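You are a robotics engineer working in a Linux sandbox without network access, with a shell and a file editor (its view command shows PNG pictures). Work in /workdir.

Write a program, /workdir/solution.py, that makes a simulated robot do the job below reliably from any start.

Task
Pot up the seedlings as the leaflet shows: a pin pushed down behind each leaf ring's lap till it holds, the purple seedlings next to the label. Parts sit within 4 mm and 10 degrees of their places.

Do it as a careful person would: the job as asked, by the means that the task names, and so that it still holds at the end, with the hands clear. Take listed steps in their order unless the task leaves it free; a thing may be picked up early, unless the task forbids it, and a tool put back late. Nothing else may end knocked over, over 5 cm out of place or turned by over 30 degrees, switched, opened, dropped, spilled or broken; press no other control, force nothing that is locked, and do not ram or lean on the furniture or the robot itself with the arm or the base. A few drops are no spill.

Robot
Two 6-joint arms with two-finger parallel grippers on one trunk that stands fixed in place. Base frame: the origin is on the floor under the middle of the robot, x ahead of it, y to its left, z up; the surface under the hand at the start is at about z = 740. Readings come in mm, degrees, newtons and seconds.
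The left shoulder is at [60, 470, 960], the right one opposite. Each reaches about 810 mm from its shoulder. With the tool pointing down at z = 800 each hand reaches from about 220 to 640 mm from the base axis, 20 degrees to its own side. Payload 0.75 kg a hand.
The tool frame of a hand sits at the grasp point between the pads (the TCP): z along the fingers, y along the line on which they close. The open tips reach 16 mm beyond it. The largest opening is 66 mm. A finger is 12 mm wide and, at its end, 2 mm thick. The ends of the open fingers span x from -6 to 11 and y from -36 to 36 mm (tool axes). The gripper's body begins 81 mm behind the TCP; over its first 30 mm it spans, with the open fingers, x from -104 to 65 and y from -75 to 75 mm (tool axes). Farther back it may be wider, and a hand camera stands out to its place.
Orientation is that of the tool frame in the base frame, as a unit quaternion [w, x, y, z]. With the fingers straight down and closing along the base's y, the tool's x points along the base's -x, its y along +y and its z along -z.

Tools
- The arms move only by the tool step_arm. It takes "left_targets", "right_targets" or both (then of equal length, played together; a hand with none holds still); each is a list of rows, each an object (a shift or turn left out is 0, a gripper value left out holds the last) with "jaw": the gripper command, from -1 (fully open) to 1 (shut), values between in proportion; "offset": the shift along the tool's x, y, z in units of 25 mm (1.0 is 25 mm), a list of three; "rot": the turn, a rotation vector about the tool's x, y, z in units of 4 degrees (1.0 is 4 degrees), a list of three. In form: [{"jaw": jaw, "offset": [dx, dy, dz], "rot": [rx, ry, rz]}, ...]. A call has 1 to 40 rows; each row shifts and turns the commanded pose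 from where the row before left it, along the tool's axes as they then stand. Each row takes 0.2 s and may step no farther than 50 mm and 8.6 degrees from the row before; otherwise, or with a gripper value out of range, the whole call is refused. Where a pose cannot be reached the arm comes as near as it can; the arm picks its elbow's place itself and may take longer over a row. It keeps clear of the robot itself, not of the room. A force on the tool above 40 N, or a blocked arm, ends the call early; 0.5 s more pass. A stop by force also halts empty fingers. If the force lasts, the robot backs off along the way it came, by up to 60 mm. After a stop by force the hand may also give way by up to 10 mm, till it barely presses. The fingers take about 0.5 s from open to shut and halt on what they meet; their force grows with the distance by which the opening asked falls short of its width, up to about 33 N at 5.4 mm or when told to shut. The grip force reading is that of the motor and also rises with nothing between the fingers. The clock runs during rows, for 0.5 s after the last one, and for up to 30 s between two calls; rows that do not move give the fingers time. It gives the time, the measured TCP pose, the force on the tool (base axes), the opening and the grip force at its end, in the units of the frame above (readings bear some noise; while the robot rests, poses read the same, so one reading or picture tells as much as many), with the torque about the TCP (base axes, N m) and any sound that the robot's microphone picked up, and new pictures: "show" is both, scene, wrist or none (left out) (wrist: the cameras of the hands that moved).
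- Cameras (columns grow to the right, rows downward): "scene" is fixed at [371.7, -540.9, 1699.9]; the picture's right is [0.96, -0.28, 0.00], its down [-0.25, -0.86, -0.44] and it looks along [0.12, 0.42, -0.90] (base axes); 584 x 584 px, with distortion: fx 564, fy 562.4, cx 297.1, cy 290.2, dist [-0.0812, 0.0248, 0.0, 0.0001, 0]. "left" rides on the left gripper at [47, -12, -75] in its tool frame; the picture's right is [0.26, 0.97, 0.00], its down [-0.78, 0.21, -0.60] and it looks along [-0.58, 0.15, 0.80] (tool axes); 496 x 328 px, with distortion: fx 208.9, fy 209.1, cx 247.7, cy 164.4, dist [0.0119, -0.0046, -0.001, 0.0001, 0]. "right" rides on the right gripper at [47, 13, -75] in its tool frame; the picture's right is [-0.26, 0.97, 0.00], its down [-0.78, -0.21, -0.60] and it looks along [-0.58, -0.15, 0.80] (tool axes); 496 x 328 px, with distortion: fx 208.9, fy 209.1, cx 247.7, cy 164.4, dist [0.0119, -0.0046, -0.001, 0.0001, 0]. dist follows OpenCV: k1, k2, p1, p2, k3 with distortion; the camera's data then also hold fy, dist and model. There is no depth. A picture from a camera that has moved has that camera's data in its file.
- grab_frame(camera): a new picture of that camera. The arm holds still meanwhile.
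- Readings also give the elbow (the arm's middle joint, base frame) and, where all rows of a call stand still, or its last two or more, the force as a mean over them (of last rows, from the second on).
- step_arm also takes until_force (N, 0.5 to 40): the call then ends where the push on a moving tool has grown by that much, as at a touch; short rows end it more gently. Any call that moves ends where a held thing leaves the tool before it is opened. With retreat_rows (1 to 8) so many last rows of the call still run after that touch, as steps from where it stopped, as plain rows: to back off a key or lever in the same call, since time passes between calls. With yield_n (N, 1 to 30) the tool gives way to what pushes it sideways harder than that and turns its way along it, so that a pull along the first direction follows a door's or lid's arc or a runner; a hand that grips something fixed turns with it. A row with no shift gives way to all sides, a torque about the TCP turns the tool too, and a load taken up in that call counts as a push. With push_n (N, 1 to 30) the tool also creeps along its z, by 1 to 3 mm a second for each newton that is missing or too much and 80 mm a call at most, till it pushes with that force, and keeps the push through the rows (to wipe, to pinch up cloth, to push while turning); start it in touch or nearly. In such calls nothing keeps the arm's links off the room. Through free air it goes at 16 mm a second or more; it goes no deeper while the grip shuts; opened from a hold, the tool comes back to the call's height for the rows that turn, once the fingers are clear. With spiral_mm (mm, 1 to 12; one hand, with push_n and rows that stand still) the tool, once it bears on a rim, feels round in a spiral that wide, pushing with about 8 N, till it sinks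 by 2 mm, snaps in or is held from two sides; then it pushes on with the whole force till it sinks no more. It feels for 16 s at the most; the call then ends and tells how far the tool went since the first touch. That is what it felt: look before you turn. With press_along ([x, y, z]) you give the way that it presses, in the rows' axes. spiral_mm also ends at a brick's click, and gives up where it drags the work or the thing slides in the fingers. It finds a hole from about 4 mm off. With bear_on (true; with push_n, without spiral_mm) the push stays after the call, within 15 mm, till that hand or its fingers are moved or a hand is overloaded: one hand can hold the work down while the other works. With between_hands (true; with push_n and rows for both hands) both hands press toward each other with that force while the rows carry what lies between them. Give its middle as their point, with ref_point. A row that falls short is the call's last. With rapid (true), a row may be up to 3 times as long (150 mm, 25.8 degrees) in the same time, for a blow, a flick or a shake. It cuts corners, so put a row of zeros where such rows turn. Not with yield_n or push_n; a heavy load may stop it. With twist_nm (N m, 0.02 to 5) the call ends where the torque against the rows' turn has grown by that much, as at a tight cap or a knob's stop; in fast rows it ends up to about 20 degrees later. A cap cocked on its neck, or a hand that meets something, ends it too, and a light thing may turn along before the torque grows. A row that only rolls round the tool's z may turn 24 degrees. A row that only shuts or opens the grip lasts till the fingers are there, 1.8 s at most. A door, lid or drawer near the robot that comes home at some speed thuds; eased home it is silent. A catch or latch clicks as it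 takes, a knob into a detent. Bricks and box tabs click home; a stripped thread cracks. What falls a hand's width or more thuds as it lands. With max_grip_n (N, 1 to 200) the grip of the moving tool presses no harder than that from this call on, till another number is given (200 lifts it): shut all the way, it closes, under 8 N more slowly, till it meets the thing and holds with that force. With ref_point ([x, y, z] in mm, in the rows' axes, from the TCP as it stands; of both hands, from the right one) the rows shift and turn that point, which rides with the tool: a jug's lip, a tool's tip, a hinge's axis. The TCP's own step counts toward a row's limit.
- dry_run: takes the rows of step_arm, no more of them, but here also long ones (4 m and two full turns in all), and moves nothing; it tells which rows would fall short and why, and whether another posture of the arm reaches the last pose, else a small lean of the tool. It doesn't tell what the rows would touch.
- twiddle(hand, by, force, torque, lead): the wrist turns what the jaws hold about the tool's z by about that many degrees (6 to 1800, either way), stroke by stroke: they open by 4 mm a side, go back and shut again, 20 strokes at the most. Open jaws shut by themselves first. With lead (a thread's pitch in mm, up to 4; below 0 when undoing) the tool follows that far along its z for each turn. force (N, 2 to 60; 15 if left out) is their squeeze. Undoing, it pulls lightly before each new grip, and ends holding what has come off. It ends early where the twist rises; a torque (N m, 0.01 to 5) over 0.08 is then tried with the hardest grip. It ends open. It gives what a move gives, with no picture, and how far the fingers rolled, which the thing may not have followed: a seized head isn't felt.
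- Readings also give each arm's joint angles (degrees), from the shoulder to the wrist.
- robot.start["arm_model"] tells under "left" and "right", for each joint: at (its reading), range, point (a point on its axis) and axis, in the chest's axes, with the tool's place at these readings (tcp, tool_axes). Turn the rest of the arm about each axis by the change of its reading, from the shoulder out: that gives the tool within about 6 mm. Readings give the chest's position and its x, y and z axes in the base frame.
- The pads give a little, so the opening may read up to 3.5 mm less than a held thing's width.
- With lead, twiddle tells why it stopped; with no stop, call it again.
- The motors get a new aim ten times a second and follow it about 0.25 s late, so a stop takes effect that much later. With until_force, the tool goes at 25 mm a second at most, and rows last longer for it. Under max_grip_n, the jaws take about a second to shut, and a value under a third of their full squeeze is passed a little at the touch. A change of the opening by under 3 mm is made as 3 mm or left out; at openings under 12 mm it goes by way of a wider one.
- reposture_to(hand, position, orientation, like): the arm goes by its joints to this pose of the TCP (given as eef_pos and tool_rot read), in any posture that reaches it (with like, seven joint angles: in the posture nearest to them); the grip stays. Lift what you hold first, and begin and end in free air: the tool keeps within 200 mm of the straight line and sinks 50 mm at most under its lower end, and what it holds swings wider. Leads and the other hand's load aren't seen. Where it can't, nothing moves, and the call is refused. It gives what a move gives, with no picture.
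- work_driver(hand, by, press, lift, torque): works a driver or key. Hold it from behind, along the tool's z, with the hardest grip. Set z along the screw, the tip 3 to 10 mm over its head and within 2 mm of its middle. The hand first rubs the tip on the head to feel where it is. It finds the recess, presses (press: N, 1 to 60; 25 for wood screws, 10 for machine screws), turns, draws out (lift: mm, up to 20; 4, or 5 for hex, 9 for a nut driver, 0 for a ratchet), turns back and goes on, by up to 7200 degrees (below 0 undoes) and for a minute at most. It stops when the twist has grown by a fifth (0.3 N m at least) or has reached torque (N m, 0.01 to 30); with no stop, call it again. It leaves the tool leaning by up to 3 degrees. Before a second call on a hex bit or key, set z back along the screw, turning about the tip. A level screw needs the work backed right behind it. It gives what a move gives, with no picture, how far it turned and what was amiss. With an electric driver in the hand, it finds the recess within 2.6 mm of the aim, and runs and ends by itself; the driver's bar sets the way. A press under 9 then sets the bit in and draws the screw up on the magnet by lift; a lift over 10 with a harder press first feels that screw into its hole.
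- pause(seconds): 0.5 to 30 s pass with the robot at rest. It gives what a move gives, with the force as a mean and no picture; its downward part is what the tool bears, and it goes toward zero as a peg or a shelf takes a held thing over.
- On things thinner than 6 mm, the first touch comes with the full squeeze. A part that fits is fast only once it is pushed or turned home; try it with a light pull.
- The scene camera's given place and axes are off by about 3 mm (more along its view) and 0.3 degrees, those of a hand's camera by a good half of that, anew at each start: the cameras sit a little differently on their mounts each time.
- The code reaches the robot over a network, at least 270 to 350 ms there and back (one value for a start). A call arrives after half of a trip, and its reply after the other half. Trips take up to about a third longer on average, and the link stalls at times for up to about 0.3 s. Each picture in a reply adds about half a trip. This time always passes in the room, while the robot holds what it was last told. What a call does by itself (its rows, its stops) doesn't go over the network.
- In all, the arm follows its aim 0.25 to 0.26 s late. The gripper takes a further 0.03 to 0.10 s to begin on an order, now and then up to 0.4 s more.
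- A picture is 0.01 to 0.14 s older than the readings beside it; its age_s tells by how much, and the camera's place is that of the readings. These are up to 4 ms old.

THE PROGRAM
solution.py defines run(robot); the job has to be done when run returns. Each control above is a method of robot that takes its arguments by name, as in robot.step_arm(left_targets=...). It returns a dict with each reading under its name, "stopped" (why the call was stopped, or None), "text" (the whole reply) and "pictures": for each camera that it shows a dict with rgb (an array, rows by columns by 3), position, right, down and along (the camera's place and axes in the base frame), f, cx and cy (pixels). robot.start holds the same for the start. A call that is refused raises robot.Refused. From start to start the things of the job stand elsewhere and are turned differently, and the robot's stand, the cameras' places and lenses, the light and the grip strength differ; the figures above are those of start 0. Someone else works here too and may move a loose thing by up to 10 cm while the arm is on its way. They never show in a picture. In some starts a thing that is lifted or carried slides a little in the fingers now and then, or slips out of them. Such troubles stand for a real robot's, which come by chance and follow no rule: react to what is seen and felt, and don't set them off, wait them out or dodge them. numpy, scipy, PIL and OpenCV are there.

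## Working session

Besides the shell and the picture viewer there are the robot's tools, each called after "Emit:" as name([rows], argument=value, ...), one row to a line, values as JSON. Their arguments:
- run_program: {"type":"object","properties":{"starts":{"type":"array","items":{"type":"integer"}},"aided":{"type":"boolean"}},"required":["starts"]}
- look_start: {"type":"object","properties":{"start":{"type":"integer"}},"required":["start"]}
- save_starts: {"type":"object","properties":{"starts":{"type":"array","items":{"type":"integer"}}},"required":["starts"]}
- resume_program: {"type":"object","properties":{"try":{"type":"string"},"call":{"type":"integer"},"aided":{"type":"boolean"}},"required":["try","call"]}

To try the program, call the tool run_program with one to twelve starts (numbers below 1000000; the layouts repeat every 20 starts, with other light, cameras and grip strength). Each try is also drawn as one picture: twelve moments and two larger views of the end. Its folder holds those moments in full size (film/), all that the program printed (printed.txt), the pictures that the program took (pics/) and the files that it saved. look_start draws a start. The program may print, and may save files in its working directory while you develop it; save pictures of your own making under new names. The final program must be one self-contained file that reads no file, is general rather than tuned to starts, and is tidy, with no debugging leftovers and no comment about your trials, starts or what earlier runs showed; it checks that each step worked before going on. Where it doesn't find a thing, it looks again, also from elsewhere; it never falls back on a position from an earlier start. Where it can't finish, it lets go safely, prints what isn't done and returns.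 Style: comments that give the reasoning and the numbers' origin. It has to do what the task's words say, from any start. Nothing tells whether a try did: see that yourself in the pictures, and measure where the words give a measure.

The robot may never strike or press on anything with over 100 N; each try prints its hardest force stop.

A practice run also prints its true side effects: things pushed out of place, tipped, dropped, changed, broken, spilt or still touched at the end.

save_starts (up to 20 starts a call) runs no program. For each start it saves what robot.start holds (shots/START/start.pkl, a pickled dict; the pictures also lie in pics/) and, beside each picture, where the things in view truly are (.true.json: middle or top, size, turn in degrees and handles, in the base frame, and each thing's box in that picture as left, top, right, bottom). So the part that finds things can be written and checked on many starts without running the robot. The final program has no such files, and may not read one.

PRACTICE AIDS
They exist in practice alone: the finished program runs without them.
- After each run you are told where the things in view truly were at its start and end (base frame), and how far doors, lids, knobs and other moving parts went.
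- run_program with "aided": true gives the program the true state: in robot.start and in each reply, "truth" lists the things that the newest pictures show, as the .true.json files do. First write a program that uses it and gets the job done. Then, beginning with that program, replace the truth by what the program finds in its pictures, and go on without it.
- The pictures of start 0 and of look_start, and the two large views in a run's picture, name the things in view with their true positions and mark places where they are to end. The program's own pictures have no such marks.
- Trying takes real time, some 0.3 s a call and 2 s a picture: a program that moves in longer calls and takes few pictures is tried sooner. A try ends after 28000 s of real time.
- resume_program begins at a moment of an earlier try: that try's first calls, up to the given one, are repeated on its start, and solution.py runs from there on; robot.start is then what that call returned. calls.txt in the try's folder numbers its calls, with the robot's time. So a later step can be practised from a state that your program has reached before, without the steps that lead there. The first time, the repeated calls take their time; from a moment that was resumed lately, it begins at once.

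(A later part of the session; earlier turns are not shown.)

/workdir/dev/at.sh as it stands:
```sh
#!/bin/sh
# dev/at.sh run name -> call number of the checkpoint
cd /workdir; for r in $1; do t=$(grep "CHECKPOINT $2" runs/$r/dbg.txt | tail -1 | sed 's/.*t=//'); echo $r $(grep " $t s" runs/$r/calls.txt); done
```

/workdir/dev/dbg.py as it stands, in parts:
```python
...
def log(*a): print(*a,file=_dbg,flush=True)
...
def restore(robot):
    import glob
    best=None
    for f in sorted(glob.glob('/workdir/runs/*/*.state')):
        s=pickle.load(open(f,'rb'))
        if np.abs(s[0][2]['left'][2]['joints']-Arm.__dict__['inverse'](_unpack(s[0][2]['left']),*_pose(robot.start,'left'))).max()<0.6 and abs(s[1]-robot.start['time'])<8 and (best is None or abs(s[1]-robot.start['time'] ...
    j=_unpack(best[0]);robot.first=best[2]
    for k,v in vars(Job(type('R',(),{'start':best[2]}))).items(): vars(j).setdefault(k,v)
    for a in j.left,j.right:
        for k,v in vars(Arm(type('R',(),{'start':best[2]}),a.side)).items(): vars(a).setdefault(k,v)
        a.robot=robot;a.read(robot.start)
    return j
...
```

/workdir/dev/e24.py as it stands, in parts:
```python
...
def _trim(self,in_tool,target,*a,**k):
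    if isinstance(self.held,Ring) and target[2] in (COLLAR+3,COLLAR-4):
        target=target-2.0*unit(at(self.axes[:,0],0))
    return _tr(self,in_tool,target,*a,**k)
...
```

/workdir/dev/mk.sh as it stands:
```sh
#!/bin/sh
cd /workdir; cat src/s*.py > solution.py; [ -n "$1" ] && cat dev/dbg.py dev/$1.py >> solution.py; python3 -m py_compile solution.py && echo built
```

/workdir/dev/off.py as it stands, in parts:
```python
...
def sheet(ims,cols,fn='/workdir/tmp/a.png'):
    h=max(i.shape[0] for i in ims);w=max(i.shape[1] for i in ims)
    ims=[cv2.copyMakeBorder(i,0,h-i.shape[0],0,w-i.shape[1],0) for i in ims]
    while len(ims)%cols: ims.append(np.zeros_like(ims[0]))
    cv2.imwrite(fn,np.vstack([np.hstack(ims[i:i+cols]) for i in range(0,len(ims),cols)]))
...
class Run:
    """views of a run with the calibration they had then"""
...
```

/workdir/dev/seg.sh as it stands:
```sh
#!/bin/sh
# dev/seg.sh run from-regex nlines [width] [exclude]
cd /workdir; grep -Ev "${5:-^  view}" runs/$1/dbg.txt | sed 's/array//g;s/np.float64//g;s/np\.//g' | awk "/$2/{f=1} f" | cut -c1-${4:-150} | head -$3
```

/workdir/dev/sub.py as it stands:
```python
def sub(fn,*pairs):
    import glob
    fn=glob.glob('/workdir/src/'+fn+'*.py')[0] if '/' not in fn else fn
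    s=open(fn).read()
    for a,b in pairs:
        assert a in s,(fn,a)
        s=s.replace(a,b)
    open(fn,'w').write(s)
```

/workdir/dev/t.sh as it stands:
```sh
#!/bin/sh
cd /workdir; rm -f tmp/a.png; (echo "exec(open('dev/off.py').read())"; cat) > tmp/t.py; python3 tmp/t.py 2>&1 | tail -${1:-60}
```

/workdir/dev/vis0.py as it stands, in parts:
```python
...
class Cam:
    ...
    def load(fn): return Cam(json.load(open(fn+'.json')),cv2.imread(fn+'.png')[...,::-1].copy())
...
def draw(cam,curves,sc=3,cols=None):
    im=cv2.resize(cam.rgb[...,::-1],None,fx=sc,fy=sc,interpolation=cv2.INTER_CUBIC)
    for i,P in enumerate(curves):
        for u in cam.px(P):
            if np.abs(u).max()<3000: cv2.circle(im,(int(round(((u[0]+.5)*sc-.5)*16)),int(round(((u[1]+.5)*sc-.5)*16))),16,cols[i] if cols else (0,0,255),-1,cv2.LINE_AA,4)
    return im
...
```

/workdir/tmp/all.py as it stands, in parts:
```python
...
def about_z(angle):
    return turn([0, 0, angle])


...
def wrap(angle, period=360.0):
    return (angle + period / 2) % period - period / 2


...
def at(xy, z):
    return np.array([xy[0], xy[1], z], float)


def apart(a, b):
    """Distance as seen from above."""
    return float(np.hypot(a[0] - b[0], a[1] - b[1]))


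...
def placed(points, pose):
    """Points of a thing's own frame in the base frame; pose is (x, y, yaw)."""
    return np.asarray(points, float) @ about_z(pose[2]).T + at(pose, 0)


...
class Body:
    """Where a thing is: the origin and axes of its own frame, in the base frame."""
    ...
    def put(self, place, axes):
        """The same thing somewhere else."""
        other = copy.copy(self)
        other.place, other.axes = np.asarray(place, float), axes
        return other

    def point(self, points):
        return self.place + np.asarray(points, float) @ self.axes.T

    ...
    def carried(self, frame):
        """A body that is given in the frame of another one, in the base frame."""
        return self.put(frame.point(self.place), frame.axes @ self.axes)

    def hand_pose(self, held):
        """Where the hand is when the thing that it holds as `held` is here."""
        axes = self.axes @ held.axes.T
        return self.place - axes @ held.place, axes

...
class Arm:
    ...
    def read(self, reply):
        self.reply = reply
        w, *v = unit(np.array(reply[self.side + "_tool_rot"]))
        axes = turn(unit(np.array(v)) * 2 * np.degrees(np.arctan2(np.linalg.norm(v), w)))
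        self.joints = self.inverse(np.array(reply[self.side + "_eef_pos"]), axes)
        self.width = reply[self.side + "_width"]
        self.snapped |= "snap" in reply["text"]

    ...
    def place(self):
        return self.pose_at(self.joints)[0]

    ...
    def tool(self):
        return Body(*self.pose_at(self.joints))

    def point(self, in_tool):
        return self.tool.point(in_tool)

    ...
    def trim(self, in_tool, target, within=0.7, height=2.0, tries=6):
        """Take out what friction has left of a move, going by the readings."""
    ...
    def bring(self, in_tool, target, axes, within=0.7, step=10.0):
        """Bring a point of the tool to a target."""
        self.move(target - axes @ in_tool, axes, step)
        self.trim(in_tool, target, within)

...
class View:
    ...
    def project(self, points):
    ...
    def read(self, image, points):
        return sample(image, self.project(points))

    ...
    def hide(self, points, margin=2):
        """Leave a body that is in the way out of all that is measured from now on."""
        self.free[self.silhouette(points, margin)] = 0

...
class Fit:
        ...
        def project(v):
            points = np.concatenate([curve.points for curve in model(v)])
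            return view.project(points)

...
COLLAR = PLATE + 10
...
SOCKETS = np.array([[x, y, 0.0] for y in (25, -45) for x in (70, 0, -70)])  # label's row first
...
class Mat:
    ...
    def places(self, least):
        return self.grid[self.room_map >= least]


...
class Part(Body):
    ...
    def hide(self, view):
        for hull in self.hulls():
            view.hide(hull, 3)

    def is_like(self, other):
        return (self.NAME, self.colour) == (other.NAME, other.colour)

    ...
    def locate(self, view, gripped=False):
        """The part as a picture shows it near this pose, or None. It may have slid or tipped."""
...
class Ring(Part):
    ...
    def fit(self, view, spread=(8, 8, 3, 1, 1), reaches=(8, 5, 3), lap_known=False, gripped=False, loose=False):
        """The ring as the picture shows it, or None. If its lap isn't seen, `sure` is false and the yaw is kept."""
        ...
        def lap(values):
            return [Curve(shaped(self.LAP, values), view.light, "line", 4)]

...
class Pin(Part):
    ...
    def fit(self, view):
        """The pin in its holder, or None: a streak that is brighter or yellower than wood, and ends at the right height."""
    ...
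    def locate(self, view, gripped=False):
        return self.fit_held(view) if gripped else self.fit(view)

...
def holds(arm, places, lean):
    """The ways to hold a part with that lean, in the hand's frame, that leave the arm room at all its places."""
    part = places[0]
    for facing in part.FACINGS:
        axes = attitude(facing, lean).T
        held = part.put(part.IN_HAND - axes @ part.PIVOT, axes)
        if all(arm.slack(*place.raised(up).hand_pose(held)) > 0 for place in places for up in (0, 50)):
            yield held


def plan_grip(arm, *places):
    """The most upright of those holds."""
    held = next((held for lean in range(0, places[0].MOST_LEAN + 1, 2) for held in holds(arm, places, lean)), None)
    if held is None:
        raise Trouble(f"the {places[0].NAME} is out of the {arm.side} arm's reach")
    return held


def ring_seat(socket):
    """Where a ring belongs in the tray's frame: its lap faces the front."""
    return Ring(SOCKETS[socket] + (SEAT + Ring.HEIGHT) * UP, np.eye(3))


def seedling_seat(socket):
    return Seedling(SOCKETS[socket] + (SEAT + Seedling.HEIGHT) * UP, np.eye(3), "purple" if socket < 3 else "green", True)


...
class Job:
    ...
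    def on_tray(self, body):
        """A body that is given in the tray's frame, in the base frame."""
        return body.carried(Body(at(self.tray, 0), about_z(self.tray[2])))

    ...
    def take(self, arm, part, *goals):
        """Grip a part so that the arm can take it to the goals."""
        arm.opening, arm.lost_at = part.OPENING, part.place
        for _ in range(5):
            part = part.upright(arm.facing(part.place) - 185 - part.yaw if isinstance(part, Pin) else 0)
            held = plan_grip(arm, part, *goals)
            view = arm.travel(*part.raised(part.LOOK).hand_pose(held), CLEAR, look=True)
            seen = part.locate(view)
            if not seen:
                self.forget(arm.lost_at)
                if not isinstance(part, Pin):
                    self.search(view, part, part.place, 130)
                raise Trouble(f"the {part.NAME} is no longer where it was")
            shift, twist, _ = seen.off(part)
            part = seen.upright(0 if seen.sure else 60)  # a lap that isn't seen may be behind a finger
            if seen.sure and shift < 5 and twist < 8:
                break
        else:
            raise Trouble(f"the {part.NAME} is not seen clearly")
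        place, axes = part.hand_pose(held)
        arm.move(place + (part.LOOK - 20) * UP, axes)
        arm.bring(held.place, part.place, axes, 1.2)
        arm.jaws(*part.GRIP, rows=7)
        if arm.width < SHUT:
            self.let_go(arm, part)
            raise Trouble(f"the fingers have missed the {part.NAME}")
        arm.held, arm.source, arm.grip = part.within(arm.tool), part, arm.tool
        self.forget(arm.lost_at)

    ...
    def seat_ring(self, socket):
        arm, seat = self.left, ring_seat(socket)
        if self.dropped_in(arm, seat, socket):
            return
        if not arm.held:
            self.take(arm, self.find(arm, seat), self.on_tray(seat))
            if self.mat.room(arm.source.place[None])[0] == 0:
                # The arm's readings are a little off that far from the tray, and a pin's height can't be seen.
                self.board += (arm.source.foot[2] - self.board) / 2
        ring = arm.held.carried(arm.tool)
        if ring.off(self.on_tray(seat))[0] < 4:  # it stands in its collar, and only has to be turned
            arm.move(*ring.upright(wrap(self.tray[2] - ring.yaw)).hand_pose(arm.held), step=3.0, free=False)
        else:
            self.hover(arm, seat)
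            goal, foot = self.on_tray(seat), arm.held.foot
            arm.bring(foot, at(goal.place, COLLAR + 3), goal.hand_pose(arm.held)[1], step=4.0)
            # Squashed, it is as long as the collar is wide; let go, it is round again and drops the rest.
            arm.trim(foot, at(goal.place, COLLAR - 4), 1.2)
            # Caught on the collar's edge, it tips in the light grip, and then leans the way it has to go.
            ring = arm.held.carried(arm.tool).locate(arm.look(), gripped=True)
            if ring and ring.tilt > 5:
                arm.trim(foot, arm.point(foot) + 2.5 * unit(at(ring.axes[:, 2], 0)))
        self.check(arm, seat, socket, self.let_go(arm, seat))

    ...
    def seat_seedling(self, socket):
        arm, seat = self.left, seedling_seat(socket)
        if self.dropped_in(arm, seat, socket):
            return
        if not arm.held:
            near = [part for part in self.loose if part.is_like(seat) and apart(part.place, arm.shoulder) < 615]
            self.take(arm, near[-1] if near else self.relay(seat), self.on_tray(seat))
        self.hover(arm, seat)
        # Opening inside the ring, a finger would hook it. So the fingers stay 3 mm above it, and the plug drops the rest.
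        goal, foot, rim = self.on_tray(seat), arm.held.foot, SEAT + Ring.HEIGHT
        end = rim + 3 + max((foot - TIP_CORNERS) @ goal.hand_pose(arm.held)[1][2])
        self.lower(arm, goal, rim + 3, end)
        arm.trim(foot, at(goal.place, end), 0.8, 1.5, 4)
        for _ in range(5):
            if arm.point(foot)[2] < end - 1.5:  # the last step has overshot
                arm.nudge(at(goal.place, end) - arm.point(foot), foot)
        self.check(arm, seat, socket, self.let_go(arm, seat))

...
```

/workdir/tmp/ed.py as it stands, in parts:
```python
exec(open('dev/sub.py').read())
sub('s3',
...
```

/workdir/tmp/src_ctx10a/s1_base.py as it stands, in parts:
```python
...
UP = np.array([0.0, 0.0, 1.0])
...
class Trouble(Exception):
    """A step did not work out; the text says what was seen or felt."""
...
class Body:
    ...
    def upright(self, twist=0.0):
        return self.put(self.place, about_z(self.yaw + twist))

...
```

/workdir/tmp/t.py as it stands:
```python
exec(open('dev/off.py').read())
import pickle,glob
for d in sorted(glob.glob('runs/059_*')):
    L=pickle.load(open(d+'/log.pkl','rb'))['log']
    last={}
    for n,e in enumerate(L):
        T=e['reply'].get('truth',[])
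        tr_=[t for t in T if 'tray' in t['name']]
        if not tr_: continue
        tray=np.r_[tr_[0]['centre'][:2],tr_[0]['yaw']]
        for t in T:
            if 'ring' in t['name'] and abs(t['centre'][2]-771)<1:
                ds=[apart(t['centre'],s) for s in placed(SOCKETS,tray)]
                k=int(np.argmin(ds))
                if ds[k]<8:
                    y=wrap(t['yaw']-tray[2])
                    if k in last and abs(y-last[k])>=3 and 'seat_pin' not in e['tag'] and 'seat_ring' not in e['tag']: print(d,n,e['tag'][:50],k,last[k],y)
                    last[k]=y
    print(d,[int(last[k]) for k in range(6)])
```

```bash
cd /workdir && grep -h INCOLLAR runs/059_*/dbg.txt | sed 's/array//g' | cut -c9-75 | awk -F'[(,]' '$2>3.5' | head -24; dev/t.sh 90 <<'E'
import pickle,glob
A=[]
for d in sorted(glob.glob('runs/059_*')+glob.glob('runs/053_*')+glob.glob('runs/046_*')):
    L=pickle.load(open(d+'/log.pkl','rb'))['log']
    last={};pin={};seq={}
    for n,e in enumerate(L):
        T=e['reply'].get('truth',[])
        tr_=[t for t in T if 'tray' in t['name']]
        if not tr_: continue
        tray=np.r_[tr_[0]['centre'][:2],tr_[0]['yaw']]
        for t in T:
            if 'ring' in t['name'] and abs(t['centre'][2]-771)<1.5:
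                ds=[apart(t['centre'],s) for s in placed(SOCKETS,tray)]
                k=int(np.argmin(ds))
                if ds[k]<8:
                    y=int(wrap(t['yaw']-tray[2]))
                    if 'seat_pin' in e['tag'] or 'take_pin' in e['tag']: pin[k]=y
                    last[k]=y
    if 'inspect' in L[-1]['tag']:
        print(d[5:],[(pin[k],last[k]) for k in range(6)]);A+=[(pin[k],last[k]) for k in range(6)]
A=np.array(A);print(A.mean(0),A.std(0),(A[:,1]-A[:,0]).std(),len(A))
E
```

```text
 (6.7, ([ 0.11, -0.01, -0.99]), ([-0.4,  0.3, -1.1])) ([318.0, 45.0
 (3.7, ([ 0.06, -0.01, -1.  ]), ([-0.1,  0.6, -1.1])) ([458.0, 119.
 (14.2, ([ 0.23,  0.  , -0.97]), ([-3.9,  0.1, -1.7])) ([362.0, 41.
 (5.3, ([ 0.07, -0.01, -1.  ]), ([-0.2,  0. , -1.7])) ([432.0, 44.0
 (13.2, ([-0.02, -0.01, -1.  ]), ([-5.5,  0.5, -1.9])) ([504.0, 45.
 (8.5, ([ 0.14, -0.  , -0.99]), ([-0.2,  0.2, -1.8])) ([430.0, 115.
 (5.5, ([-0.02, -0.  , -1.  ]), ([-0.3,  0.1, -1.5])) ([414.0, 7.0,
 (7.3, ([ 0.12, -0.01, -0.99]), ([-1.5,  0.3, -1.5])) ([412.0, 78.0
 (10.8, ([ 0.18,  0.  , -0.98]), ([-0.7,  0.1, -2.6])) ([431.0, 86.
 (4.0, ([-0.03, -0.  , -1.  ]), ([ 0.2,  0.1, -1.5])) ([502.0, 88.0
 (10.5, ([ 0.18,  0.  , -0.98]), ([-2.3,  0. , -1.8])) ([430.0, 156
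 (6.2, ([ 0.09, -0.01, -1.  ]), ([-1.7,  0.5, -1. ])) ([382.0, 44.0
 (4.5, ([-0.  , -0.01, -1.  ]), ([-0.1,  0. , -1. ])) ([452.0, 45.0
 (4.3, ([ 0.08,  0.  , -1.  ]), ([ 0.4, -0.1, -0.8])) ([358.0, 130.
 (5.0, ([ 0.07, -0.  , -1.  ]), ([-0.6,  0.2, -1.5])) ([499.0, 131.
 (10.6, ([ 0.15,  0.01, -0.99]), ([-3. ,  0.1, -1.8])) ([453.0, 51.
 (5.1, ([ 0.08,  0.01, -1.  ]), ([-0.1,  0. , -0.8])) ([386.0, 46.0
 (4.8, ([ 0.01,  0.  , -1.  ]), ([-0.3, -0. , -1.1])) ([457.0, 48.0
/workdir/tmp/t.py:22: RuntimeWarning: Mean of empty slice.
  A=np.array(A);print(A.mean(0),A.std(0),(A[:,1]-A[:,0]).std(),len(A))
numpy/_core/_methods.py:144: RuntimeWarning: invalid value encountered in scalar divide
  ret = ret.dtype.type(ret / rcount)
numpy/_core/_methods.py:222: RuntimeWarning: Degrees of freedom <= 0 for slice
  ret = _var(a, axis=axis, dtype=dtype, out=out, ddof=ddof,
numpy/_core/_methods.py:180: RuntimeWarning: invalid value encountered in divide
  arrmean = um.true_divide(arrmean, div, out=arrmean,
numpy/_core/_methods.py:214: RuntimeWarning: invalid value encountered in scalar divide
  ret = ret.dtype.type(ret / rcount)
Traceback (most recent call last):
  File "/workdir/tmp/t.py", line 22, in <module>
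    A=np.array(A);print(A.mean(0),A.std(0),(A[:,1]-A[:,0]).std(),len(A))
                                            ~^^^^^
IndexError: too many indices for array: array is 1-dimensional, but 2 were indexed
```

```bash
cd /workdir && cat > dev/yaws.py <<'E'
import pickle,glob
def yaws(pats):
  A=[]
  for d in sorted(sum((glob.glob('runs/'+p+'_*') for p in pats),[])):
    L=pickle.load(open(d+'/log.pkl','rb'))['log']
    last={};pin={};seq={}
    for n,e in enumerate(L):
        T=e['reply'].get('truth',[])
        tr_=[t for t in T if 'tray' in t['name']]
        if not tr_: continue
        tray=np.r_[tr_[0]['centre'][:2],tr_[0]['yaw']]
        for t in T:
            if 'ring' in t['name'] and abs(t['centre'][2]-771)<1.5:
                ds=[apart(t['centre'],s) for s in placed(SOCKETS,tray)]
                k=int(np.argmin(ds))
                if ds[k]<8:
                    y=int(wrap(t['yaw']-tray[2]))
                    if 'seat_pin' in e['tag'] or 'take_pin' in e['tag']: pin[k]=y
                    pin.setdefault(k,y);last[k]=y
    if 'CHECKPOINT seedling' in open(d+'/dbg.txt').read():
        print(d[5:],' '.join('%d>%d'%(pin[k],last[k]) for k in range(6)));A+=[(pin[k],last[k]) for k in range(6)]
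  A=np.array(A);print(A.mean(0),A.std(0),(A[:,1]-A[:,0]).std(),len(A))
E
dev/t.sh 90 <<'E'
exec(open('dev/yaws.py').read())
yaws(['046','053','059'])
E
```

```text
046_start40 -3>0 -5>-5 2>1 0>0 0>4 -6>-6
046_start43 -1>2 0>0 -1>1 -1>-1 0>1 1>1
046_start46 -6>-2 -2>0 3>2 -1>-1 0>0 -1>1
046_start49 -4>0 3>3 -1>-8 -2>2 2>2 1>1
046_start51 3>1 3>-1 0>1 -2>-1 -1>0 -2>-2
046_start52 0>0 -1>-1 0>0 -2>-2 -1>-1 0>0
046_start53 0>-4 1>3 -2>1 2>3 2>2 -2>-3
046_start56 -4>-4 1>1 0>-3 -1>1 -2>0 -2>-1
053_start41 -1>0 -1>0 1>3 -4>1 2>-1 1>4
053_start42 0>-1 1>2 2>2 -4>-3 0>2 -2>-1
053_start45 -3>0 1>0 -2>-2 -3>1 -7>-5 -3>0
053_start47 -1>1 0>0 -1>-1 -1>2 -3>-3 -1>0
053_start50 0>-2 -1>-1 -1>-3 0>3 -2>-1 1>0
053_start55 -3>0 -2>0 0>0 0>0 -3>-3 0>-1
053_start57 0>-1 -1>1 0>1 1>1 -4>-4 1>1
053_start58 0>0 3>3 2>2 1>0 2>2 -4>-3
053_start66 -3>0 -2>-2 -8>-6 3>3 4>4 -4>-4
059_start44 0>1 -2>-1 2>2 0>0 1>2 -3>-3
059_start48 1>1 3>4 1>0 4>9 1>0 0>-1
059_start50 0>1 4>5 -2>-1 1>1 0>1 -2>2
059_start54 -1>-1 2>4 -2>-3 0>-3 1>2 2>3
059_start59 -2>-1 -3>-3 0>0 -3>-2 -2>-1 -3>-3
059_start60 -3>-1 1>1 -3>-2 -3>-3 -1>1 -5>-5
059_start61 0>0 -5>0 -1>1 0>-1 -1>-1 -8>3
059_start62 -2>0 0>0 -1>0 -1>0 -3>-3 0>0
[-0.79 -0.11] [2.26 2.32] 1.9118461118917378 150
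```

```bash
cd /workdir && sed -n 1,100p src/s7_plant.py
```

```text
def leaf_outline(centre, half_axes, slopes):
    flat = circle((0, 0, 0), 1, 20)[:, :2] * half_axes
    return centre + np.c_[flat, flat @ slopes]


class Seedling(Part):
    """Its frame lies on top of its plug, the big leaves along y and the small one toward x."""

    NAME, HEIGHT, RADII, PERIOD = "seedling", 40.0, (13.7, 16.35), 360  # the plug tapers toward its foot
    IN_HAND = np.array([3.5, 0.0, 7.5])  # the tips reach 9 mm down the plug
    FACINGS = (90, -90, 75, 105, -75, -105, 60, 120, -60, -120)  # the fingers pass between the big leaves
    OPENING, GRIP, CARRY = 48.0, (0.0, 6), 892.0  # the soft plug gives by 4 mm at that
    LOOK, HOVERS = 62.0, (62.0, 42.0)
    LEAVES = (leaf_outline((0, 14.8, 33.7), (8.3, 9), (0, 0.28)), leaf_outline((0, -15, 34.3), (8, 9), (0, -0.34)),
              leaf_outline((5.6, 1.8, 35.2), (3.4, 4.7), (1.5, 0.3)))

    def __init__(self, place, axes, colour, potted=False):
        super().__init__(place, axes)
        self.colour, self.potted = colour, potted
        if potted:  # a ring covers all but 6 mm of the plug, for the camera and for the fingers
            self.IN_HAND = self.IN_HAND + 4 * UP

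    def hulls(self):
        plug = np.r_[circle((0, 0, -self.HEIGHT), self.RADII[0], 16), circle((0, 0, 0), self.RADII[1], 16)]
        return [self.point(plug), self.point(np.concatenate([*self.LEAVES, [[0, 0, 0]]]))]

    def plug_outline(self, eye):
        """The plug's outline as seen from a place, in its own frame, counterclockwise."""
        (low, high), foot, eye = self.RADII, np.array([0, 0, -self.HEIGHT]), self.local(eye)
        near = bearing(eye)
        half = np.degrees(np.arccos(min((high + (high - low) * eye[2] / self.HEIGHT) / np.hypot(*eye[:2]), 1)))
        top = arc((0, 0, 0), high, near + 180, 175 - half, 30)
        if half < 25:
            return [top]
        bottom = arc(foot, low, near, half, 14)
        return [top, line(top[-1], bottom[0], 6), bottom, line(bottom[-1], top[0], 6)]

    def fit(self, view, spread=(8, 8, 3, 1, 1, 20), reaches=(9, 6, 4, 2.5, 2), gripped=False, loose=False):
        """The seedling as the outlines of its big leaves and its plug show it, or None."""
        spread = (8, 8, 8, 12, 12, 20) if loose else spread
        tint, plug = view.tint(self.colour), self.plug_outline(view.eye)
        plug = plug[:1] if self.potted else plug
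        # The plug is darker than wood, and redder than mat, tray or ring.
        on_wood = view.read(view.wood(), self.point(np.concatenate(plug) * [1.4, 1.4, 1])).mean() > 0.4
        soil = 1.5 * view.greenness + view.light * on_wood
        bare = view.free * (cv2.dilate(tint, np.ones((5, 5))) < 10)
        front = view.whole if gripped else None  # the leaves are then in front of the fingers

        def outline(values):
            shaped = [self.moved(values).squashed(points, view, values[6] / 30) for points in (*self.LEAVES[:2], *plug)]
            return ([Curve(points, tint, "fall", 6, front) for points in shaped[:2]]
                    + [Curve(points, soil, "rise", 6, bare) for points in shaped[2:]])

        squash, doubt = (31 - view.width, 1.5) if gripped else (0.0, 0.01)
        fit = Fit(view, outline, np.r_[np.zeros(6), squash], [*spread, doubt], reaches)
        seedling = self.moved(fit.values)
        seedling.match, (plug_share, plug_seen) = fit, fit.share_of(2, 2 + len(plug))
        leafy = all((view.read(tint, seedling.point((leaf + leaf.mean(0)) / 2)) > 5).mean() > 0.5 for leaf in self.LEAVES[:2])
        return seedling if leafy and fit.share_of(0, 2)[0] > 0.25 and plug_share * plug_seen >= 8 else None

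    def fit_held(self, view):
        return self.fit(view, (3, 3, 3, 3, 3, 4), gripped=True)

    def small_leaf(self, view):
        return view.read(view.tint(self.colour), self.point((self.LEAVES[2] + self.LEAVES[2].mean(0)) / 2)).mean()

    @classmethod
    def search(cls, view, centre, half, level=BOARD):
        """Upright seedlings round a place: two leaves of one colour, 30 mm apart."""
        found, yaws = [], np.arange(0, 180, 10)
        x, y = np.meshgrid(*[np.arange(-15, 16) * 2.0] * 2, indexing="ij")
        for colour in "green", "purple":
            leafy, seen, grid = view.plan((view.tint(colour) > 12).astype(np.float32), centre, level + 74, half, 2.0)
            scores = []
            for c, s, _ in map(heading, yaws):
                off = np.hypot(c * x + s * y, np.abs(c * y - s * x) - 15)
                scores.append(local_mean(leafy, seen, off < 7, 0.9) - local_mean(leafy, seen, (off > 11) & (off < 15), 0.5))
            for k, i, j in peaks(np.where(np.array(scores) > 0.45, scores, np.nan), 6, (37, 15, 15)):
                seedling = cls(at(grid[i, j], level + cls.HEIGHT), about_z(yaws[k]), colour).fit(view, reaches=(5, 3, 2))
                if seedling and seedling.match.share > 0.45:  # overexposed, the label's plate looks green, too
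                    found.append(max(seedling, seedling.upright(180), key=lambda way: way.small_leaf(view)))
        return cls.distinct(found)


class Label(Part):
    """Its frame lies in the middle of its upper edge, x along the plate. Both faces are alike."""

    NAME, HEIGHT, PERIOD, MOST_LEAN = "label", 82.0, 180, 50
    # Held by the middle of its plate, its point stays in the picture even if the hand leans far.
    IN_HAND, PIVOT = np.array([2.5, 0.0, 9.0]), -14 * UP
    FACINGS = (90,)  # held by its edges, so that the hand may lean as far as the reach asks for
    OPENING, GRIP, CARRY = OPEN, (0.0, 6), 930.0
    LOOK = 40.0
    SIDE = np.array([[0, 0, -82], [2, 0, -82], [7.1, 0, -74], [7.1, 0, -58], [7.1, 0, -31.7], [27.7, 0, -31.7], [27.7, 0, 0]])
    OUTLINE = np.r_[SIDE, SIDE[::-1] * [-1, 1, 1]]

    def hulls(self):
        pieces = self.OUTLINE[5:9], self.OUTLINE[np.abs(self.OUTLINE[:, 0]) < 8]  # plate and stem
        return [self.point([p + [0, y, 0] for p in piece for y in (-1, 1)]) for piece in pieces]
```

```bash
cd /workdir && sed -i 's/target=target-2.0\*/target=target+1.0*/' dev/e24.py && dev/mk.sh e24 && dev/at.sh "059_start48 059_start54" tray; dev/seg.sh 059_start62 '## label' 70 170 'bear|view|trim'
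```

```text
built
059_start48 42 167.8 s step_arm
059_start54 34 140.1 s step_arm
## label 0 t=1318
track_tray (7.9, ([ 387.4,   67.6, -179.1]))
find ('label', None, (([ 562.3, -238.8,  830.9]), 92.0, 0.6), 1)
take ('label', 'at', (([ 562. , -235.8,  833.2]), -88.7, 0.0), 'true', ([556.0, -239.0, 789.0], -88.0, 2), 'lean 2', 'w', 55.8)
carry (([ 3. ,  0.3, -5.7]), ([0.5, 0.4, 0. ]), 'sh 0.99', 'w', 55.8)
track_tray (1.8, ([ 388.4,   68.6, -179. ]))
slot [ 387.42   67.58 -179.14] [ 0.59 -0.51  0.  ]
ease [ 0.   0.9 -7.4]
press (False, ([0.2, 0.9, 0.5]))
track_tray (1.9, ([ 387.3,   68.4, -179.3]))
track_tray (1.6, ([ 387.8,   69.1, -179. ]))
check TROUBLE the label sits 4.3 mm and 3 degrees off
FAILED label 0 the label sits 4.3 mm and 3 degrees off
## label 0 t=1400
track_tray (0.8, ([ 387.9,   68.4, -179.1]))
CHECKPOINT label t=1403.5
track_tray (3.8, ([ 384.1,   68.3, -179. ]))
track_tray (0.5, ([ 384.4,   68.7, -179. ]))
check ('seedling', 0, (([ 70.6,  23. , 795.1]), 0.3, 0.3), 'true', ([316.0, 44.0, 795.0], -178.0, 0), 'tray', [([386.0, 68.0, 757.0], -179.0)])
track_tray (0.4, ([ 384.2,   68.4, -179. ]))
check ('seedling', 1, (([ -0.1,  25. , 795.2]), -0.1, 0.2), 'true', ([386.0, 43.0, 795.0], -179.0, 0), 'tray', [([386.0, 68.0, 757.0], -179.0)])
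track_tray (0.5, ([ 384.4,   68.5, -178.9]))
check ('seedling', 2, (([-69.2,  24.2, 794.7]), 1.5, 0.4), 'true', ([455.0, 45.0, 795.0], -177.0, 0), 'tray', [([386.0, 68.0, 757.0], -179.0)])
track_tray (1.2, ([ 384.2,   67.6, -179. ]))
check ('seedling', 3, (([ 70.1, -45.8, 795.2]), -0.3, 0.5), 'true', ([315.0, 113.0, 795.0], -179.0, 0), 'tray', [([386.0, 68.0, 757.0], -179.0)])
track_tray (1.4, ([ 383.5,   68.4, -178.9]))
check ('seedling', 4, (([ -0.2, -45.4, 794.9]), 0.0, 0.4), 'true', ([385.0, 114.0, 795.0], -179.0, 0), 'tray', [([386.0, 68.0, 757.0], -179.0)])
track_tray (1.3, ([ 384.4,   68.1, -179.1]))
check ('seedling', 5, (([-69.5, -46. , 795.3]), -0.5, 0.3), 'true', ([455.0, 115.0, 795.0], -179.0, 0), 'tray', [([386.0, 68.0, 757.0], -179.0)])
```

Emit:
resume_program(try="059_start48", call=42, aided=true)

```text
start 48: the program crashed; ended at 168 s after 0 calls; force stops 0; side effects: none; picture: runs/060_start48/film.png
truly, at the start (base frame, mm): black potting tray middle [530.0, -11.0, 757.0], turned -101.0 degrees; rolled leaf ring middle [361.0, 370.0, 765.0], turned -77.0 degrees; green plug seedling middle [399.0, -222.0, 789.0], turned -95.0 degrees; rolled leaf ring middle [359.0, 295.0, 765.0], turned -132.0 degrees; green plug seedling middle [506.0, -313.0, 789.0], turned -95.0 degrees; rolled leaf ring middle [445.0, 366.0, 765.0], turned -32.0 degrees; green plug seedling middle [384.0, -382.0, 789.0], turned -95.0 degrees; rolled leaf ring middle [442.0, 290.0, 765.0], turned -87.0 degrees; purple plug seedling middle [522.0, -254.0, 789.0], turned -95.0 degrees; rolled leaf ring middle [527.0, 367.0, 765.0], turned -112.0 degrees; purple plug seedling middle [392.0, -302.0, 789.0], turned -95.0 degrees; rolled leaf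 ring middle [525.0, 286.0, 765.0], turned -57.0 degrees; purple plug seedling middle [499.0, -392.0, 789.0], turned -95.0 degrees; yellow row label middle [599.0, -301.0, 789.0], turned -95.0 degrees; parts board middle [476.0, -310.0, 754.0], turned -95.0 degrees; seed cloth middle [677.0, -500.0, 764.0], its own corners [[578.0, -481.0, 754.0], [652.0, -509.0, 741.0], [769.0, -518.0, 741.0], [669.0, -460.0, 778.0]], 14% lying open
truly, at the end (base frame, mm): black potting tray middle [431.0, 66.0, 757.0], turned -178.0 degrees; rolled leaf ring middle [361.0, 370.0, 765.0], turned -77.0 degrees; green plug seedling middle [399.0, -222.0, 789.0], turned -95.0 degrees; rolled leaf ring middle [359.0, 295.0, 765.0], turned -132.0 degrees; green plug seedling middle [506.0, -313.0, 789.0], turned -95.0 degrees; rolled leaf ring middle [445.0, 366.0, 765.0], turned -32.0 degrees; green plug seedling middle [384.0, -382.0, 789.0], turned -95.0 degrees; rolled leaf ring middle [442.0, 290.0, 765.0], turned -87.0 degrees; purple plug seedling middle [522.0, -254.0, 789.0], turned -95.0 degrees; rolled leaf ring middle [527.0, 367.0, 765.0], turned -112.0 degrees; purple plug seedling middle [392.0, -302.0, 789.0], turned -95.0 degrees; rolled leaf ring middle [525.0, 286.0, 765.0], turned -57.0 degrees; purple plug seedling middle [499.0, -392.0, 789.0], turned -95.0 degrees; yellow row label middle [599.0, -301.0, 789.0], turned -95.0 degrees; palm rib pin middle [447.0, 213.0, 768.0], turned 178.0 degrees; palm rib pin middle [491.0, 211.0, 768.0], turned 178.0 degrees
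Traceback (most recent call last):
  File "solution.py", line 2014, in run
    j.work()
    ~~~~~~^^
  File "solution.py", line 1871, in work
    steps[name](socket)
    ~~~~~~~~~~~^^^^^^^^
  File "solution.py", line 2001, in wrapper
    try: f(self,k)
         ~^^^^^^^^
  File "solution.py", line 1701, in seat_ring
    if self.dropped_in(arm, seat, socket):
       ~~~~~~~~~~~~~~~^^^^^^^^^^^^^^^^^^^
  File "solution.py", line 1693, in dropped_in
    if self.failures[seat.NAME, socket] and not arm.held:
       ~~~~~~~~~~~~~^^^^^^^^^^^^^^^^^^^
KeyError: ('ring', 0)
```

Emit:
resume_program(try="059_start54", call=34, aided=true)

```text
start 54: the program crashed; ended at 140 s after 0 calls; force stops 0; side effects: none; picture: runs/061_start54/film.png
truly, at the start (base frame, mm): black potting tray middle [512.0, 27.0, 757.0], turned -100.0 degrees; rolled leaf ring middle [399.0, 456.0, 765.0], turned -88.0 degrees; green plug seedling middle [378.0, -175.0, 789.0], turned 160.0 degrees; rolled leaf ring middle [382.0, 382.0, 765.0], turned -143.0 degrees; green plug seedling middle [510.0, -245.0, 789.0], turned -90.0 degrees; rolled leaf ring middle [480.0, 435.0, 765.0], turned -43.0 degrees; green plug seedling middle [395.0, -325.0, 789.0], turned -90.0 degrees; rolled leaf ring middle [462.0, 362.0, 765.0], turned -98.0 degrees; purple plug seedling middle [510.0, -177.0, 789.0], turned -150.0 degrees; rolled leaf ring middle [561.0, 420.0, 765.0], turned -123.0 degrees; purple plug seedling middle [394.0, -263.0, 789.0], turned 152.0 degrees; rolled leaf ring middle [543.0, 342.0, 765.0], turned -68.0 degrees; purple plug seedling middle [510.0, -325.0, 789.0], turned -90.0 degrees; yellow row label middle [601.0, -225.0, 789.0], turned -90.0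 degrees; palm rib pin middle [367.0, 304.0, 768.0], turned 167.0 degrees; palm rib pin middle [410.0, 295.0, 768.0], turned 167.0 degrees
truly, at the end (base frame, mm): black potting tray middle [431.0, 108.0, 757.0], turned -179.0 degrees; rolled leaf ring middle [399.0, 456.0, 765.0], turned -88.0 degrees; green plug seedling middle [378.0, -175.0, 789.0], turned 160.0 degrees; rolled leaf ring middle [382.0, 382.0, 765.0], turned -143.0 degrees; green plug seedling middle [510.0, -245.0, 789.0], turned -90.0 degrees; rolled leaf ring middle [480.0, 435.0, 765.0], turned -43.0 degrees; green plug seedling middle [395.0, -325.0, 789.0], turned -90.0 degrees; rolled leaf ring middle [462.0, 362.0, 765.0], turned -98.0 degrees; purple plug seedling middle [510.0, -177.0, 789.0], turned -150.0 degrees; rolled leaf ring middle [561.0, 420.0, 765.0], turned -123.0 degrees; purple plug seedling middle [394.0, -263.0, 789.0], turned 152.0 degrees; rolled leaf ring middle [543.0, 342.0, 765.0], turned -68.0 degrees; purple plug seedling middle [510.0, -325.0, 789.0], turned -90.0 degrees; yellow row label middle [601.0, -225.0, 789.0], turned -90.0 degrees; palm rib pin middle [452.0, 285.0, 768.0], turned 167.0 degrees; palm rib pin middle [495.0, 275.0, 768.0], turned 167.0 degrees
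Traceback (most recent call last):
  File "solution.py", line 2014, in run
    j.work()
    ~~~~~~^^
  File "solution.py", line 1871, in work
    steps[name](socket)
    ~~~~~~~~~~~^^^^^^^^
  File "solution.py", line 2001, in wrapper
    try: f(self,k)
         ~^^^^^^^^
  File "solution.py", line 1701, in seat_ring
    if self.dropped_in(arm, seat, socket):
       ~~~~~~~~~~~~~~~^^^^^^^^^^^^^^^^^^^
  File "solution.py", line 1693, in dropped_in
    if self.failures[seat.NAME, socket] and not arm.held:
       ~~~~~~~~~~~~~^^^^^^^^^^^^^^^^^^^
KeyError: ('ring', 0)
```

```bash
cd /workdir && for r in runs/060_* runs/061_*; do echo $r; grep -h "INCOLLAR\|FAILED" $r/dbg.txt | sed 's/array//g'| cut -c1-170; done
```

```text
runs/060_start48
runs/061_start54
```

```bash
cd /workdir && sed -i 's/^    j=_unpack(best\[0\]);robot.first=best\[2\]/&;j.failures=collections.Counter()/' dev/dbg.py && python3 - <<'E'
exec(open('dev/sub.py').read())
sub('s9',('''            arm.bring(foot, at(goal.place, COLLAR + 3), goal.hand_pose(arm.held)[1], step=4.0)
            # Squashed, it is as long as the collar is wide; let go, it is round again and drops the rest.
            arm.trim(foot, at(goal.place, COLLAR - 4), 1.2)
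''','''            # Squashed, it is as long as the collar is wide, and has least room opposite its lap.
            # Let go, it is round again and drops the rest of the way.
            aim = goal.point([0, -0.8, 0])
            arm.bring(foot, at(aim, COLLAR + 3), goal.hand_pose(arm.held)[1], step=4.0)
            arm.trim(foot, at(aim, COLLAR - 4), 1.2)
'''))
E
dev/mk.sh e20; cat dev/off.py | head -40; dev/t.sh 90 <<'E'
import glob,time
E=[];miss=0
for d in sorted(glob.glob('runs/059_*'))+['runs/046_start49']:
    R=Run(d[5:]);out=[]
    for n,e in enumerate(R.log):
        if 'let_go/seat_seedling' in e['tag'] and e['side']=='left':
            v=R[n];T=e['reply']['truth']
            t=[t for t in T if 'tray' in t['name']][0];tray=np.r_[t['centre'][:2],t['yaw']]
            S=placed(SOCKETS,tray);k=int(np.argmin([apart(v.tool.place,s) for s in S]))
            base=Body(at(tray,0),about_z(tray[2]))
            sd=seedling_seat(k).carried(base).locate(v)
            if not sd: out.append('nosd');continue
            sd.hide(v) if 0 else None
            v.hide(sd.point(np.concatenate([*sd.LEAVES,[[0,0,0]]])),1)
            r=ring_seat(k).carried(base);r=r.put(at(sd.place,r.place[2]),r.axes)
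            f=r.fit(v,(2,2,2,0.5,0.5),lap_known=True)
            tt=min([t for t in T if 'ring' in t['name']],key=lambda t:apart(t['centre'],S[k]))
            out.append(None if not f else (int(f.sure),round(float(wrap(f.yaw-tt['yaw'])),1)))
    print(d,out)
E
```

```text
built
"""offline helpers: load the source parts and saved views"""
import glob,pickle,json,sys,numpy as np,cv2
open('/workdir/tmp/all.py','w').write(''.join(open(f).read() for f in sorted(glob.glob('/workdir/src/s*.py'))))
exec(compile(open('/workdir/tmp/all.py').read(),'/workdir/tmp/all.py','exec'))
class FakeRobot:
    def __init__(s,start): s.start=pickle.load(open(f'/workdir/shots/{start%20}/start.pkl','rb')) if isinstance(start,int) else start
def truth(start):
    out={}
    for c in('scene','left','right'):
        for t in json.load(open(f'/workdir/shots/{start%20}/pics/000_{c}.true.json'))['things']: out[(t['name'],tuple(t['centre']))]=t
    return list(out.values())
def pic(fn):
    c=json.load(open(fn+'.json'));c['rgb']=cv2.imread(fn+'.png')[...,::-1].copy();c['position']=np.array(c['position']);return c
def load(arm,fn,width=66): return View(arm,{'pictures':{arm.side:pic(fn)},arm.side+'_width':width})
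def draw(view,fit=None,pts=(),sc=2,crop=None,gain=1,text=None,mask=False):
    im=np.clip(view.rgb[...,::-1]*gain,0,255).astype(np.uint8)
    if mask: im[view.free<.5,0]=160
    im=cv2.resize(im,None,fx=sc,fy=sc,interpolation=cv2.INTER_CUBIC)
    def dot(u,col):
        if np.abs(u).max()<3000: cv2.circle(im,(int(round(((u[0]+.5)*sc-.5)*16)),int(round(((u[1]+.5)*sc-.5)*16))),17,col,-1,cv2.LINE_AA,4)
    for f in (fit if isinstance(fit,list) else [fit] if fit else []):
        for u,h,s in zip(view.project(np.concatenate([c.points for c in f.curves])),f.hit,f.seen):
            if s: dot(u,(255,255,0) if h else (0,0,255))
    for P in pts:
        for u in view.project(np.atleast_2d(P)): dot(u,(255,0,255))
    if crop: im=im[int(crop[1]*sc):int(crop[3]*sc),int(crop[0]*sc):int(crop[2]*sc)].copy()
    if text is not None: cv2.putText(im,str(text),(3,14),0,.5,(0,255,255))
    return im
def sheet(ims,cols,fn='/workdir/tmp/a.png'):
    h=max(i.shape[0] for i in ims);w=max(i.shape[1] for i in ims)
    ims=[cv2.copyMakeBorder(i,0,h-i.shape[0],0,w-i.shape[1],0) for i in ims]
    while len(ims)%cols: ims.append(np.zeros_like(ims[0]))
    cv2.imwrite(fn,np.vstack([np.hstack(ims[i:i+cols]) for i in range(0,len(ims),cols)]))
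np.set_printoptions(precision=2,suppress=True,linewidth=170)
def view_of(arm,reply): arm.read(reply);return View(arm)
def views_of(run,side,tag=None):
    d=pickle.load(open(f'/workdir/runs/{run}/log.pkl','rb'));arm=Arm(FakeRobot(d['start']),side)
    L=[l for l in d['log'] if l['side']==side];V=[view_of(arm,l['reply']) for l in L]
    for v,l in zip(V,L): v.log=l
    calibrate_mount(arm,V)
runs/059_start44 [(1, 0.6), (1, 0.7), (1, 0.4), (1, -0.0), (1, 0.0), (1, 0.4)]
runs/059_start48 [(1, 0.0), (1, -0.2), (1, -0.2), (0, -9.0), (1, 0.0), (1, 0.2)]
runs/059_start50 [(1, 0.9), (1, 0.3), (1, 0.8), (1, 0.7), (1, 0.6), (1, 0.7)]
runs/059_start54 [(1, -0.6), (1, 0.2), (1, -0.9), (1, -0.0), (1, -0.2), (1, 0.1)]
runs/059_start59 [(1, -0.3), (1, 0.5), (1, -0.2), (1, 0.7), (1, 0.3), (1, 0.8)]
runs/059_start60 [(1, 0.8), (1, 0.1), (1, -0.1), (1, -0.2), (1, 0.1), (1, 0.4)]
runs/059_start61 [(1, -0.5), (1, 0.6), (1, -1.0), (1, 0.1), (1, -1.1), (1, 0.3)]
runs/059_start62 [(1, 0.7), (1, 1.1), (1, 0.9), (1, 0.9), (1, 1.1), (1, 1.3)]
runs/046_start49 [(1, 0.7), (1, 0.0), (0, 8.0), (1, 1.0), (1, 0.2), (1, 1.0)]
```

```bash
cd /workdir && dev/t.sh 90 <<'E'
ims=[]
for d,ks in (('059_start48',(0,3)),('046_start49',(1,2))):
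    R=Run(d)
    for n,e in enumerate(R.log):
        if 'let_go/seat_seedling' in e['tag'] and e['side']=='left':
            v=R[n];T=e['reply']['truth']
            t=[t for t in T if 'tray' in t['name']][0];tray=np.r_[t['centre'][:2],t['yaw']]
            S=placed(SOCKETS,tray);k=int(np.argmin([apart(v.tool.place,s) for s in S]))
            if k not in ks: continue
            base=Body(at(tray,0),about_z(tray[2]))
            sd=seedling_seat(k).carried(base).locate(v)
            v.hide(sd.point(np.concatenate([*sd.LEAVES,[[0,0,0]]])),1)
            r=ring_seat(k).carried(base);r=r.put(at(sd.place,r.place[2]),r.axes)
            f=r.fit(v,(2,2,2,0.5,0.5),lap_known=True)
            u=v.project(r.place[None])[0];c=(u[0]-55,max(u[1]-55,0),u[0]+55,u[1]+65)
            print(d,n,k,f.sure,f.place,sd.place)
            ims+=[draw(v,None,sc=3,crop=c,gain=1.4),draw(v,f.match,[f.point(f.LAP)],sc=3,crop=c,gain=1.4,mask=True)]
sheet(ims,4)
E
```

```text
059_start48 105 0 True [361.64  40.54 789.67] [362.31  40.5  795.38]
059_start48 134 3 False [359.96 110.67 789.01] [360.   111.85 795.9 ]
046_start49 97 1 True [389.49  64.54 788.59] [391.09  64.3  795.41]
046_start49 104 2 False [459.39  68.   788.01] [459.62  67.85 795.67]
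```

View /workdir/tmp/a.png

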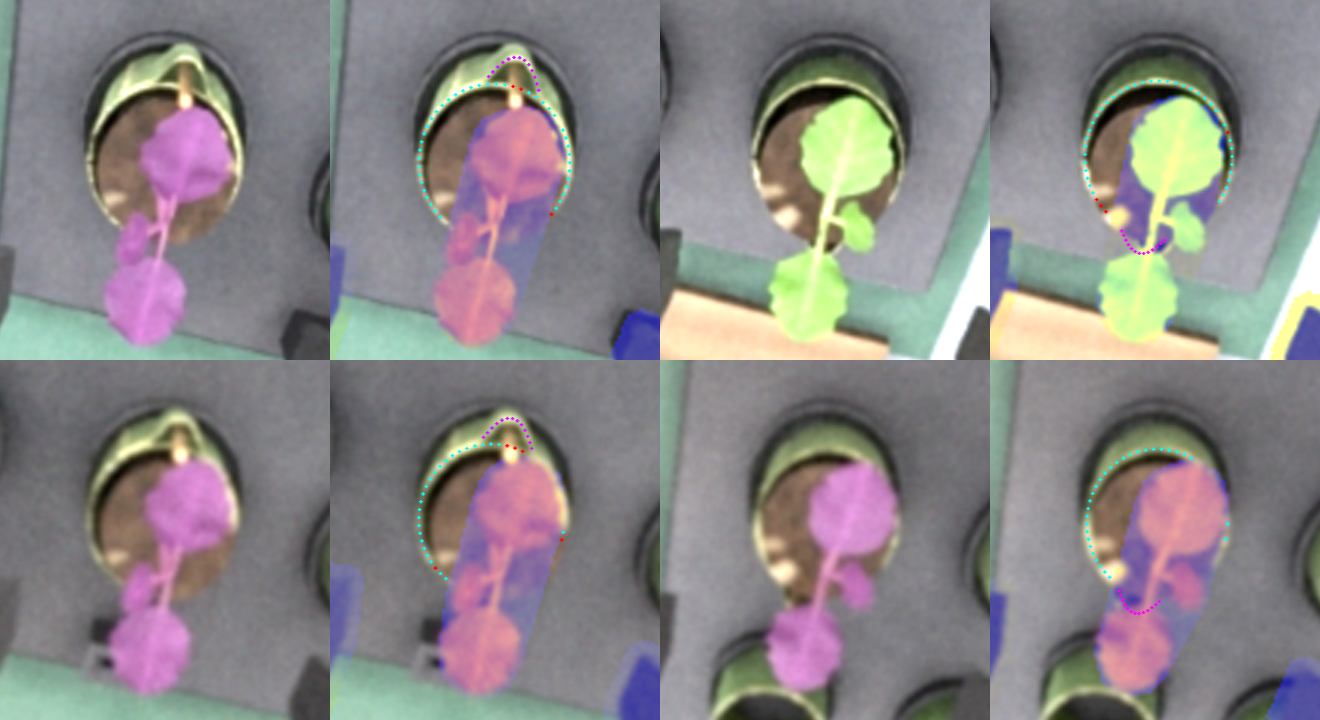

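```bash
cd /workdir && python3 - <<'E'
exec(open('dev/sub.py').read())
sub('s7',('''            self.IN_HAND = self.IN_HAND + 4 * UP
''','''            self.IN_HAND = self.IN_HAND + 4 * UP
            # The hand comes from the tray's front, as it did for the ring: its readings then err alike.
            self.FACINGS = [facing for facing in self.FACINGS if facing > 0]
'''))
sub('s8',('''    for facing in part.FACINGS:
''','''    for facing in places[-1].FACINGS:
'''),('''    """The most upright of those holds."""
    held = next((held for lean in range(0, places[0].MOST_LEAN + 1, 2) for held in holds(arm, places, lean)), None)
    if held is None:
        raise Trouble(f"the {places[0].NAME} is out of the {arm.side} arm's reach")
    return held
''','''    """The most upright of those holds, or None."""
    return next((held for lean in range(0, places[0].MOST_LEAN + 1, 2) for held in holds(arm, places, lean)), None)
'''))
sub('s9',('''            held = plan_grip(arm, part, *goals)
''','''            held = plan_grip(arm, part, *goals)
            if not held:
                raise Trouble(f"the {part.NAME} is out of the {arm.side} arm's reach")
'''),('''            near = [part for part in self.loose if part.is_like(seat) and apart(part.place, arm.shoulder) < 615]
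''','''            near = [part for part in self.loose if part.is_like(seat) and plan_grip(arm, part.upright(), self.on_tray(seat))]
'''))
E
grep -n "plan_grip" src/*.py; grep -n "def put" -A8 src/s1_base.py; dev/mk.sh; cp -r src tmp/src_ctx11a
```

```text
src/s8_job.py:36:def plan_grip(arm, *places):
src/s9_steps.py:61:            held = plan_grip(arm, part, *goals)
src/s9_steps.py:291:            near = [part for part in self.loose if part.is_like(seat) and plan_grip(arm, part.upright(), self.on_tray(seat))]
119:    def put(self, place, axes):
120-        """The same thing somewhere else."""
121-        other = copy.copy(self)
122-        other.place, other.axes = np.asarray(place, float), axes
123-        return other
124-
125-    def point(self, points):
126-        return self.place + np.asarray(points, float) @ self.axes.T
127-
built
```

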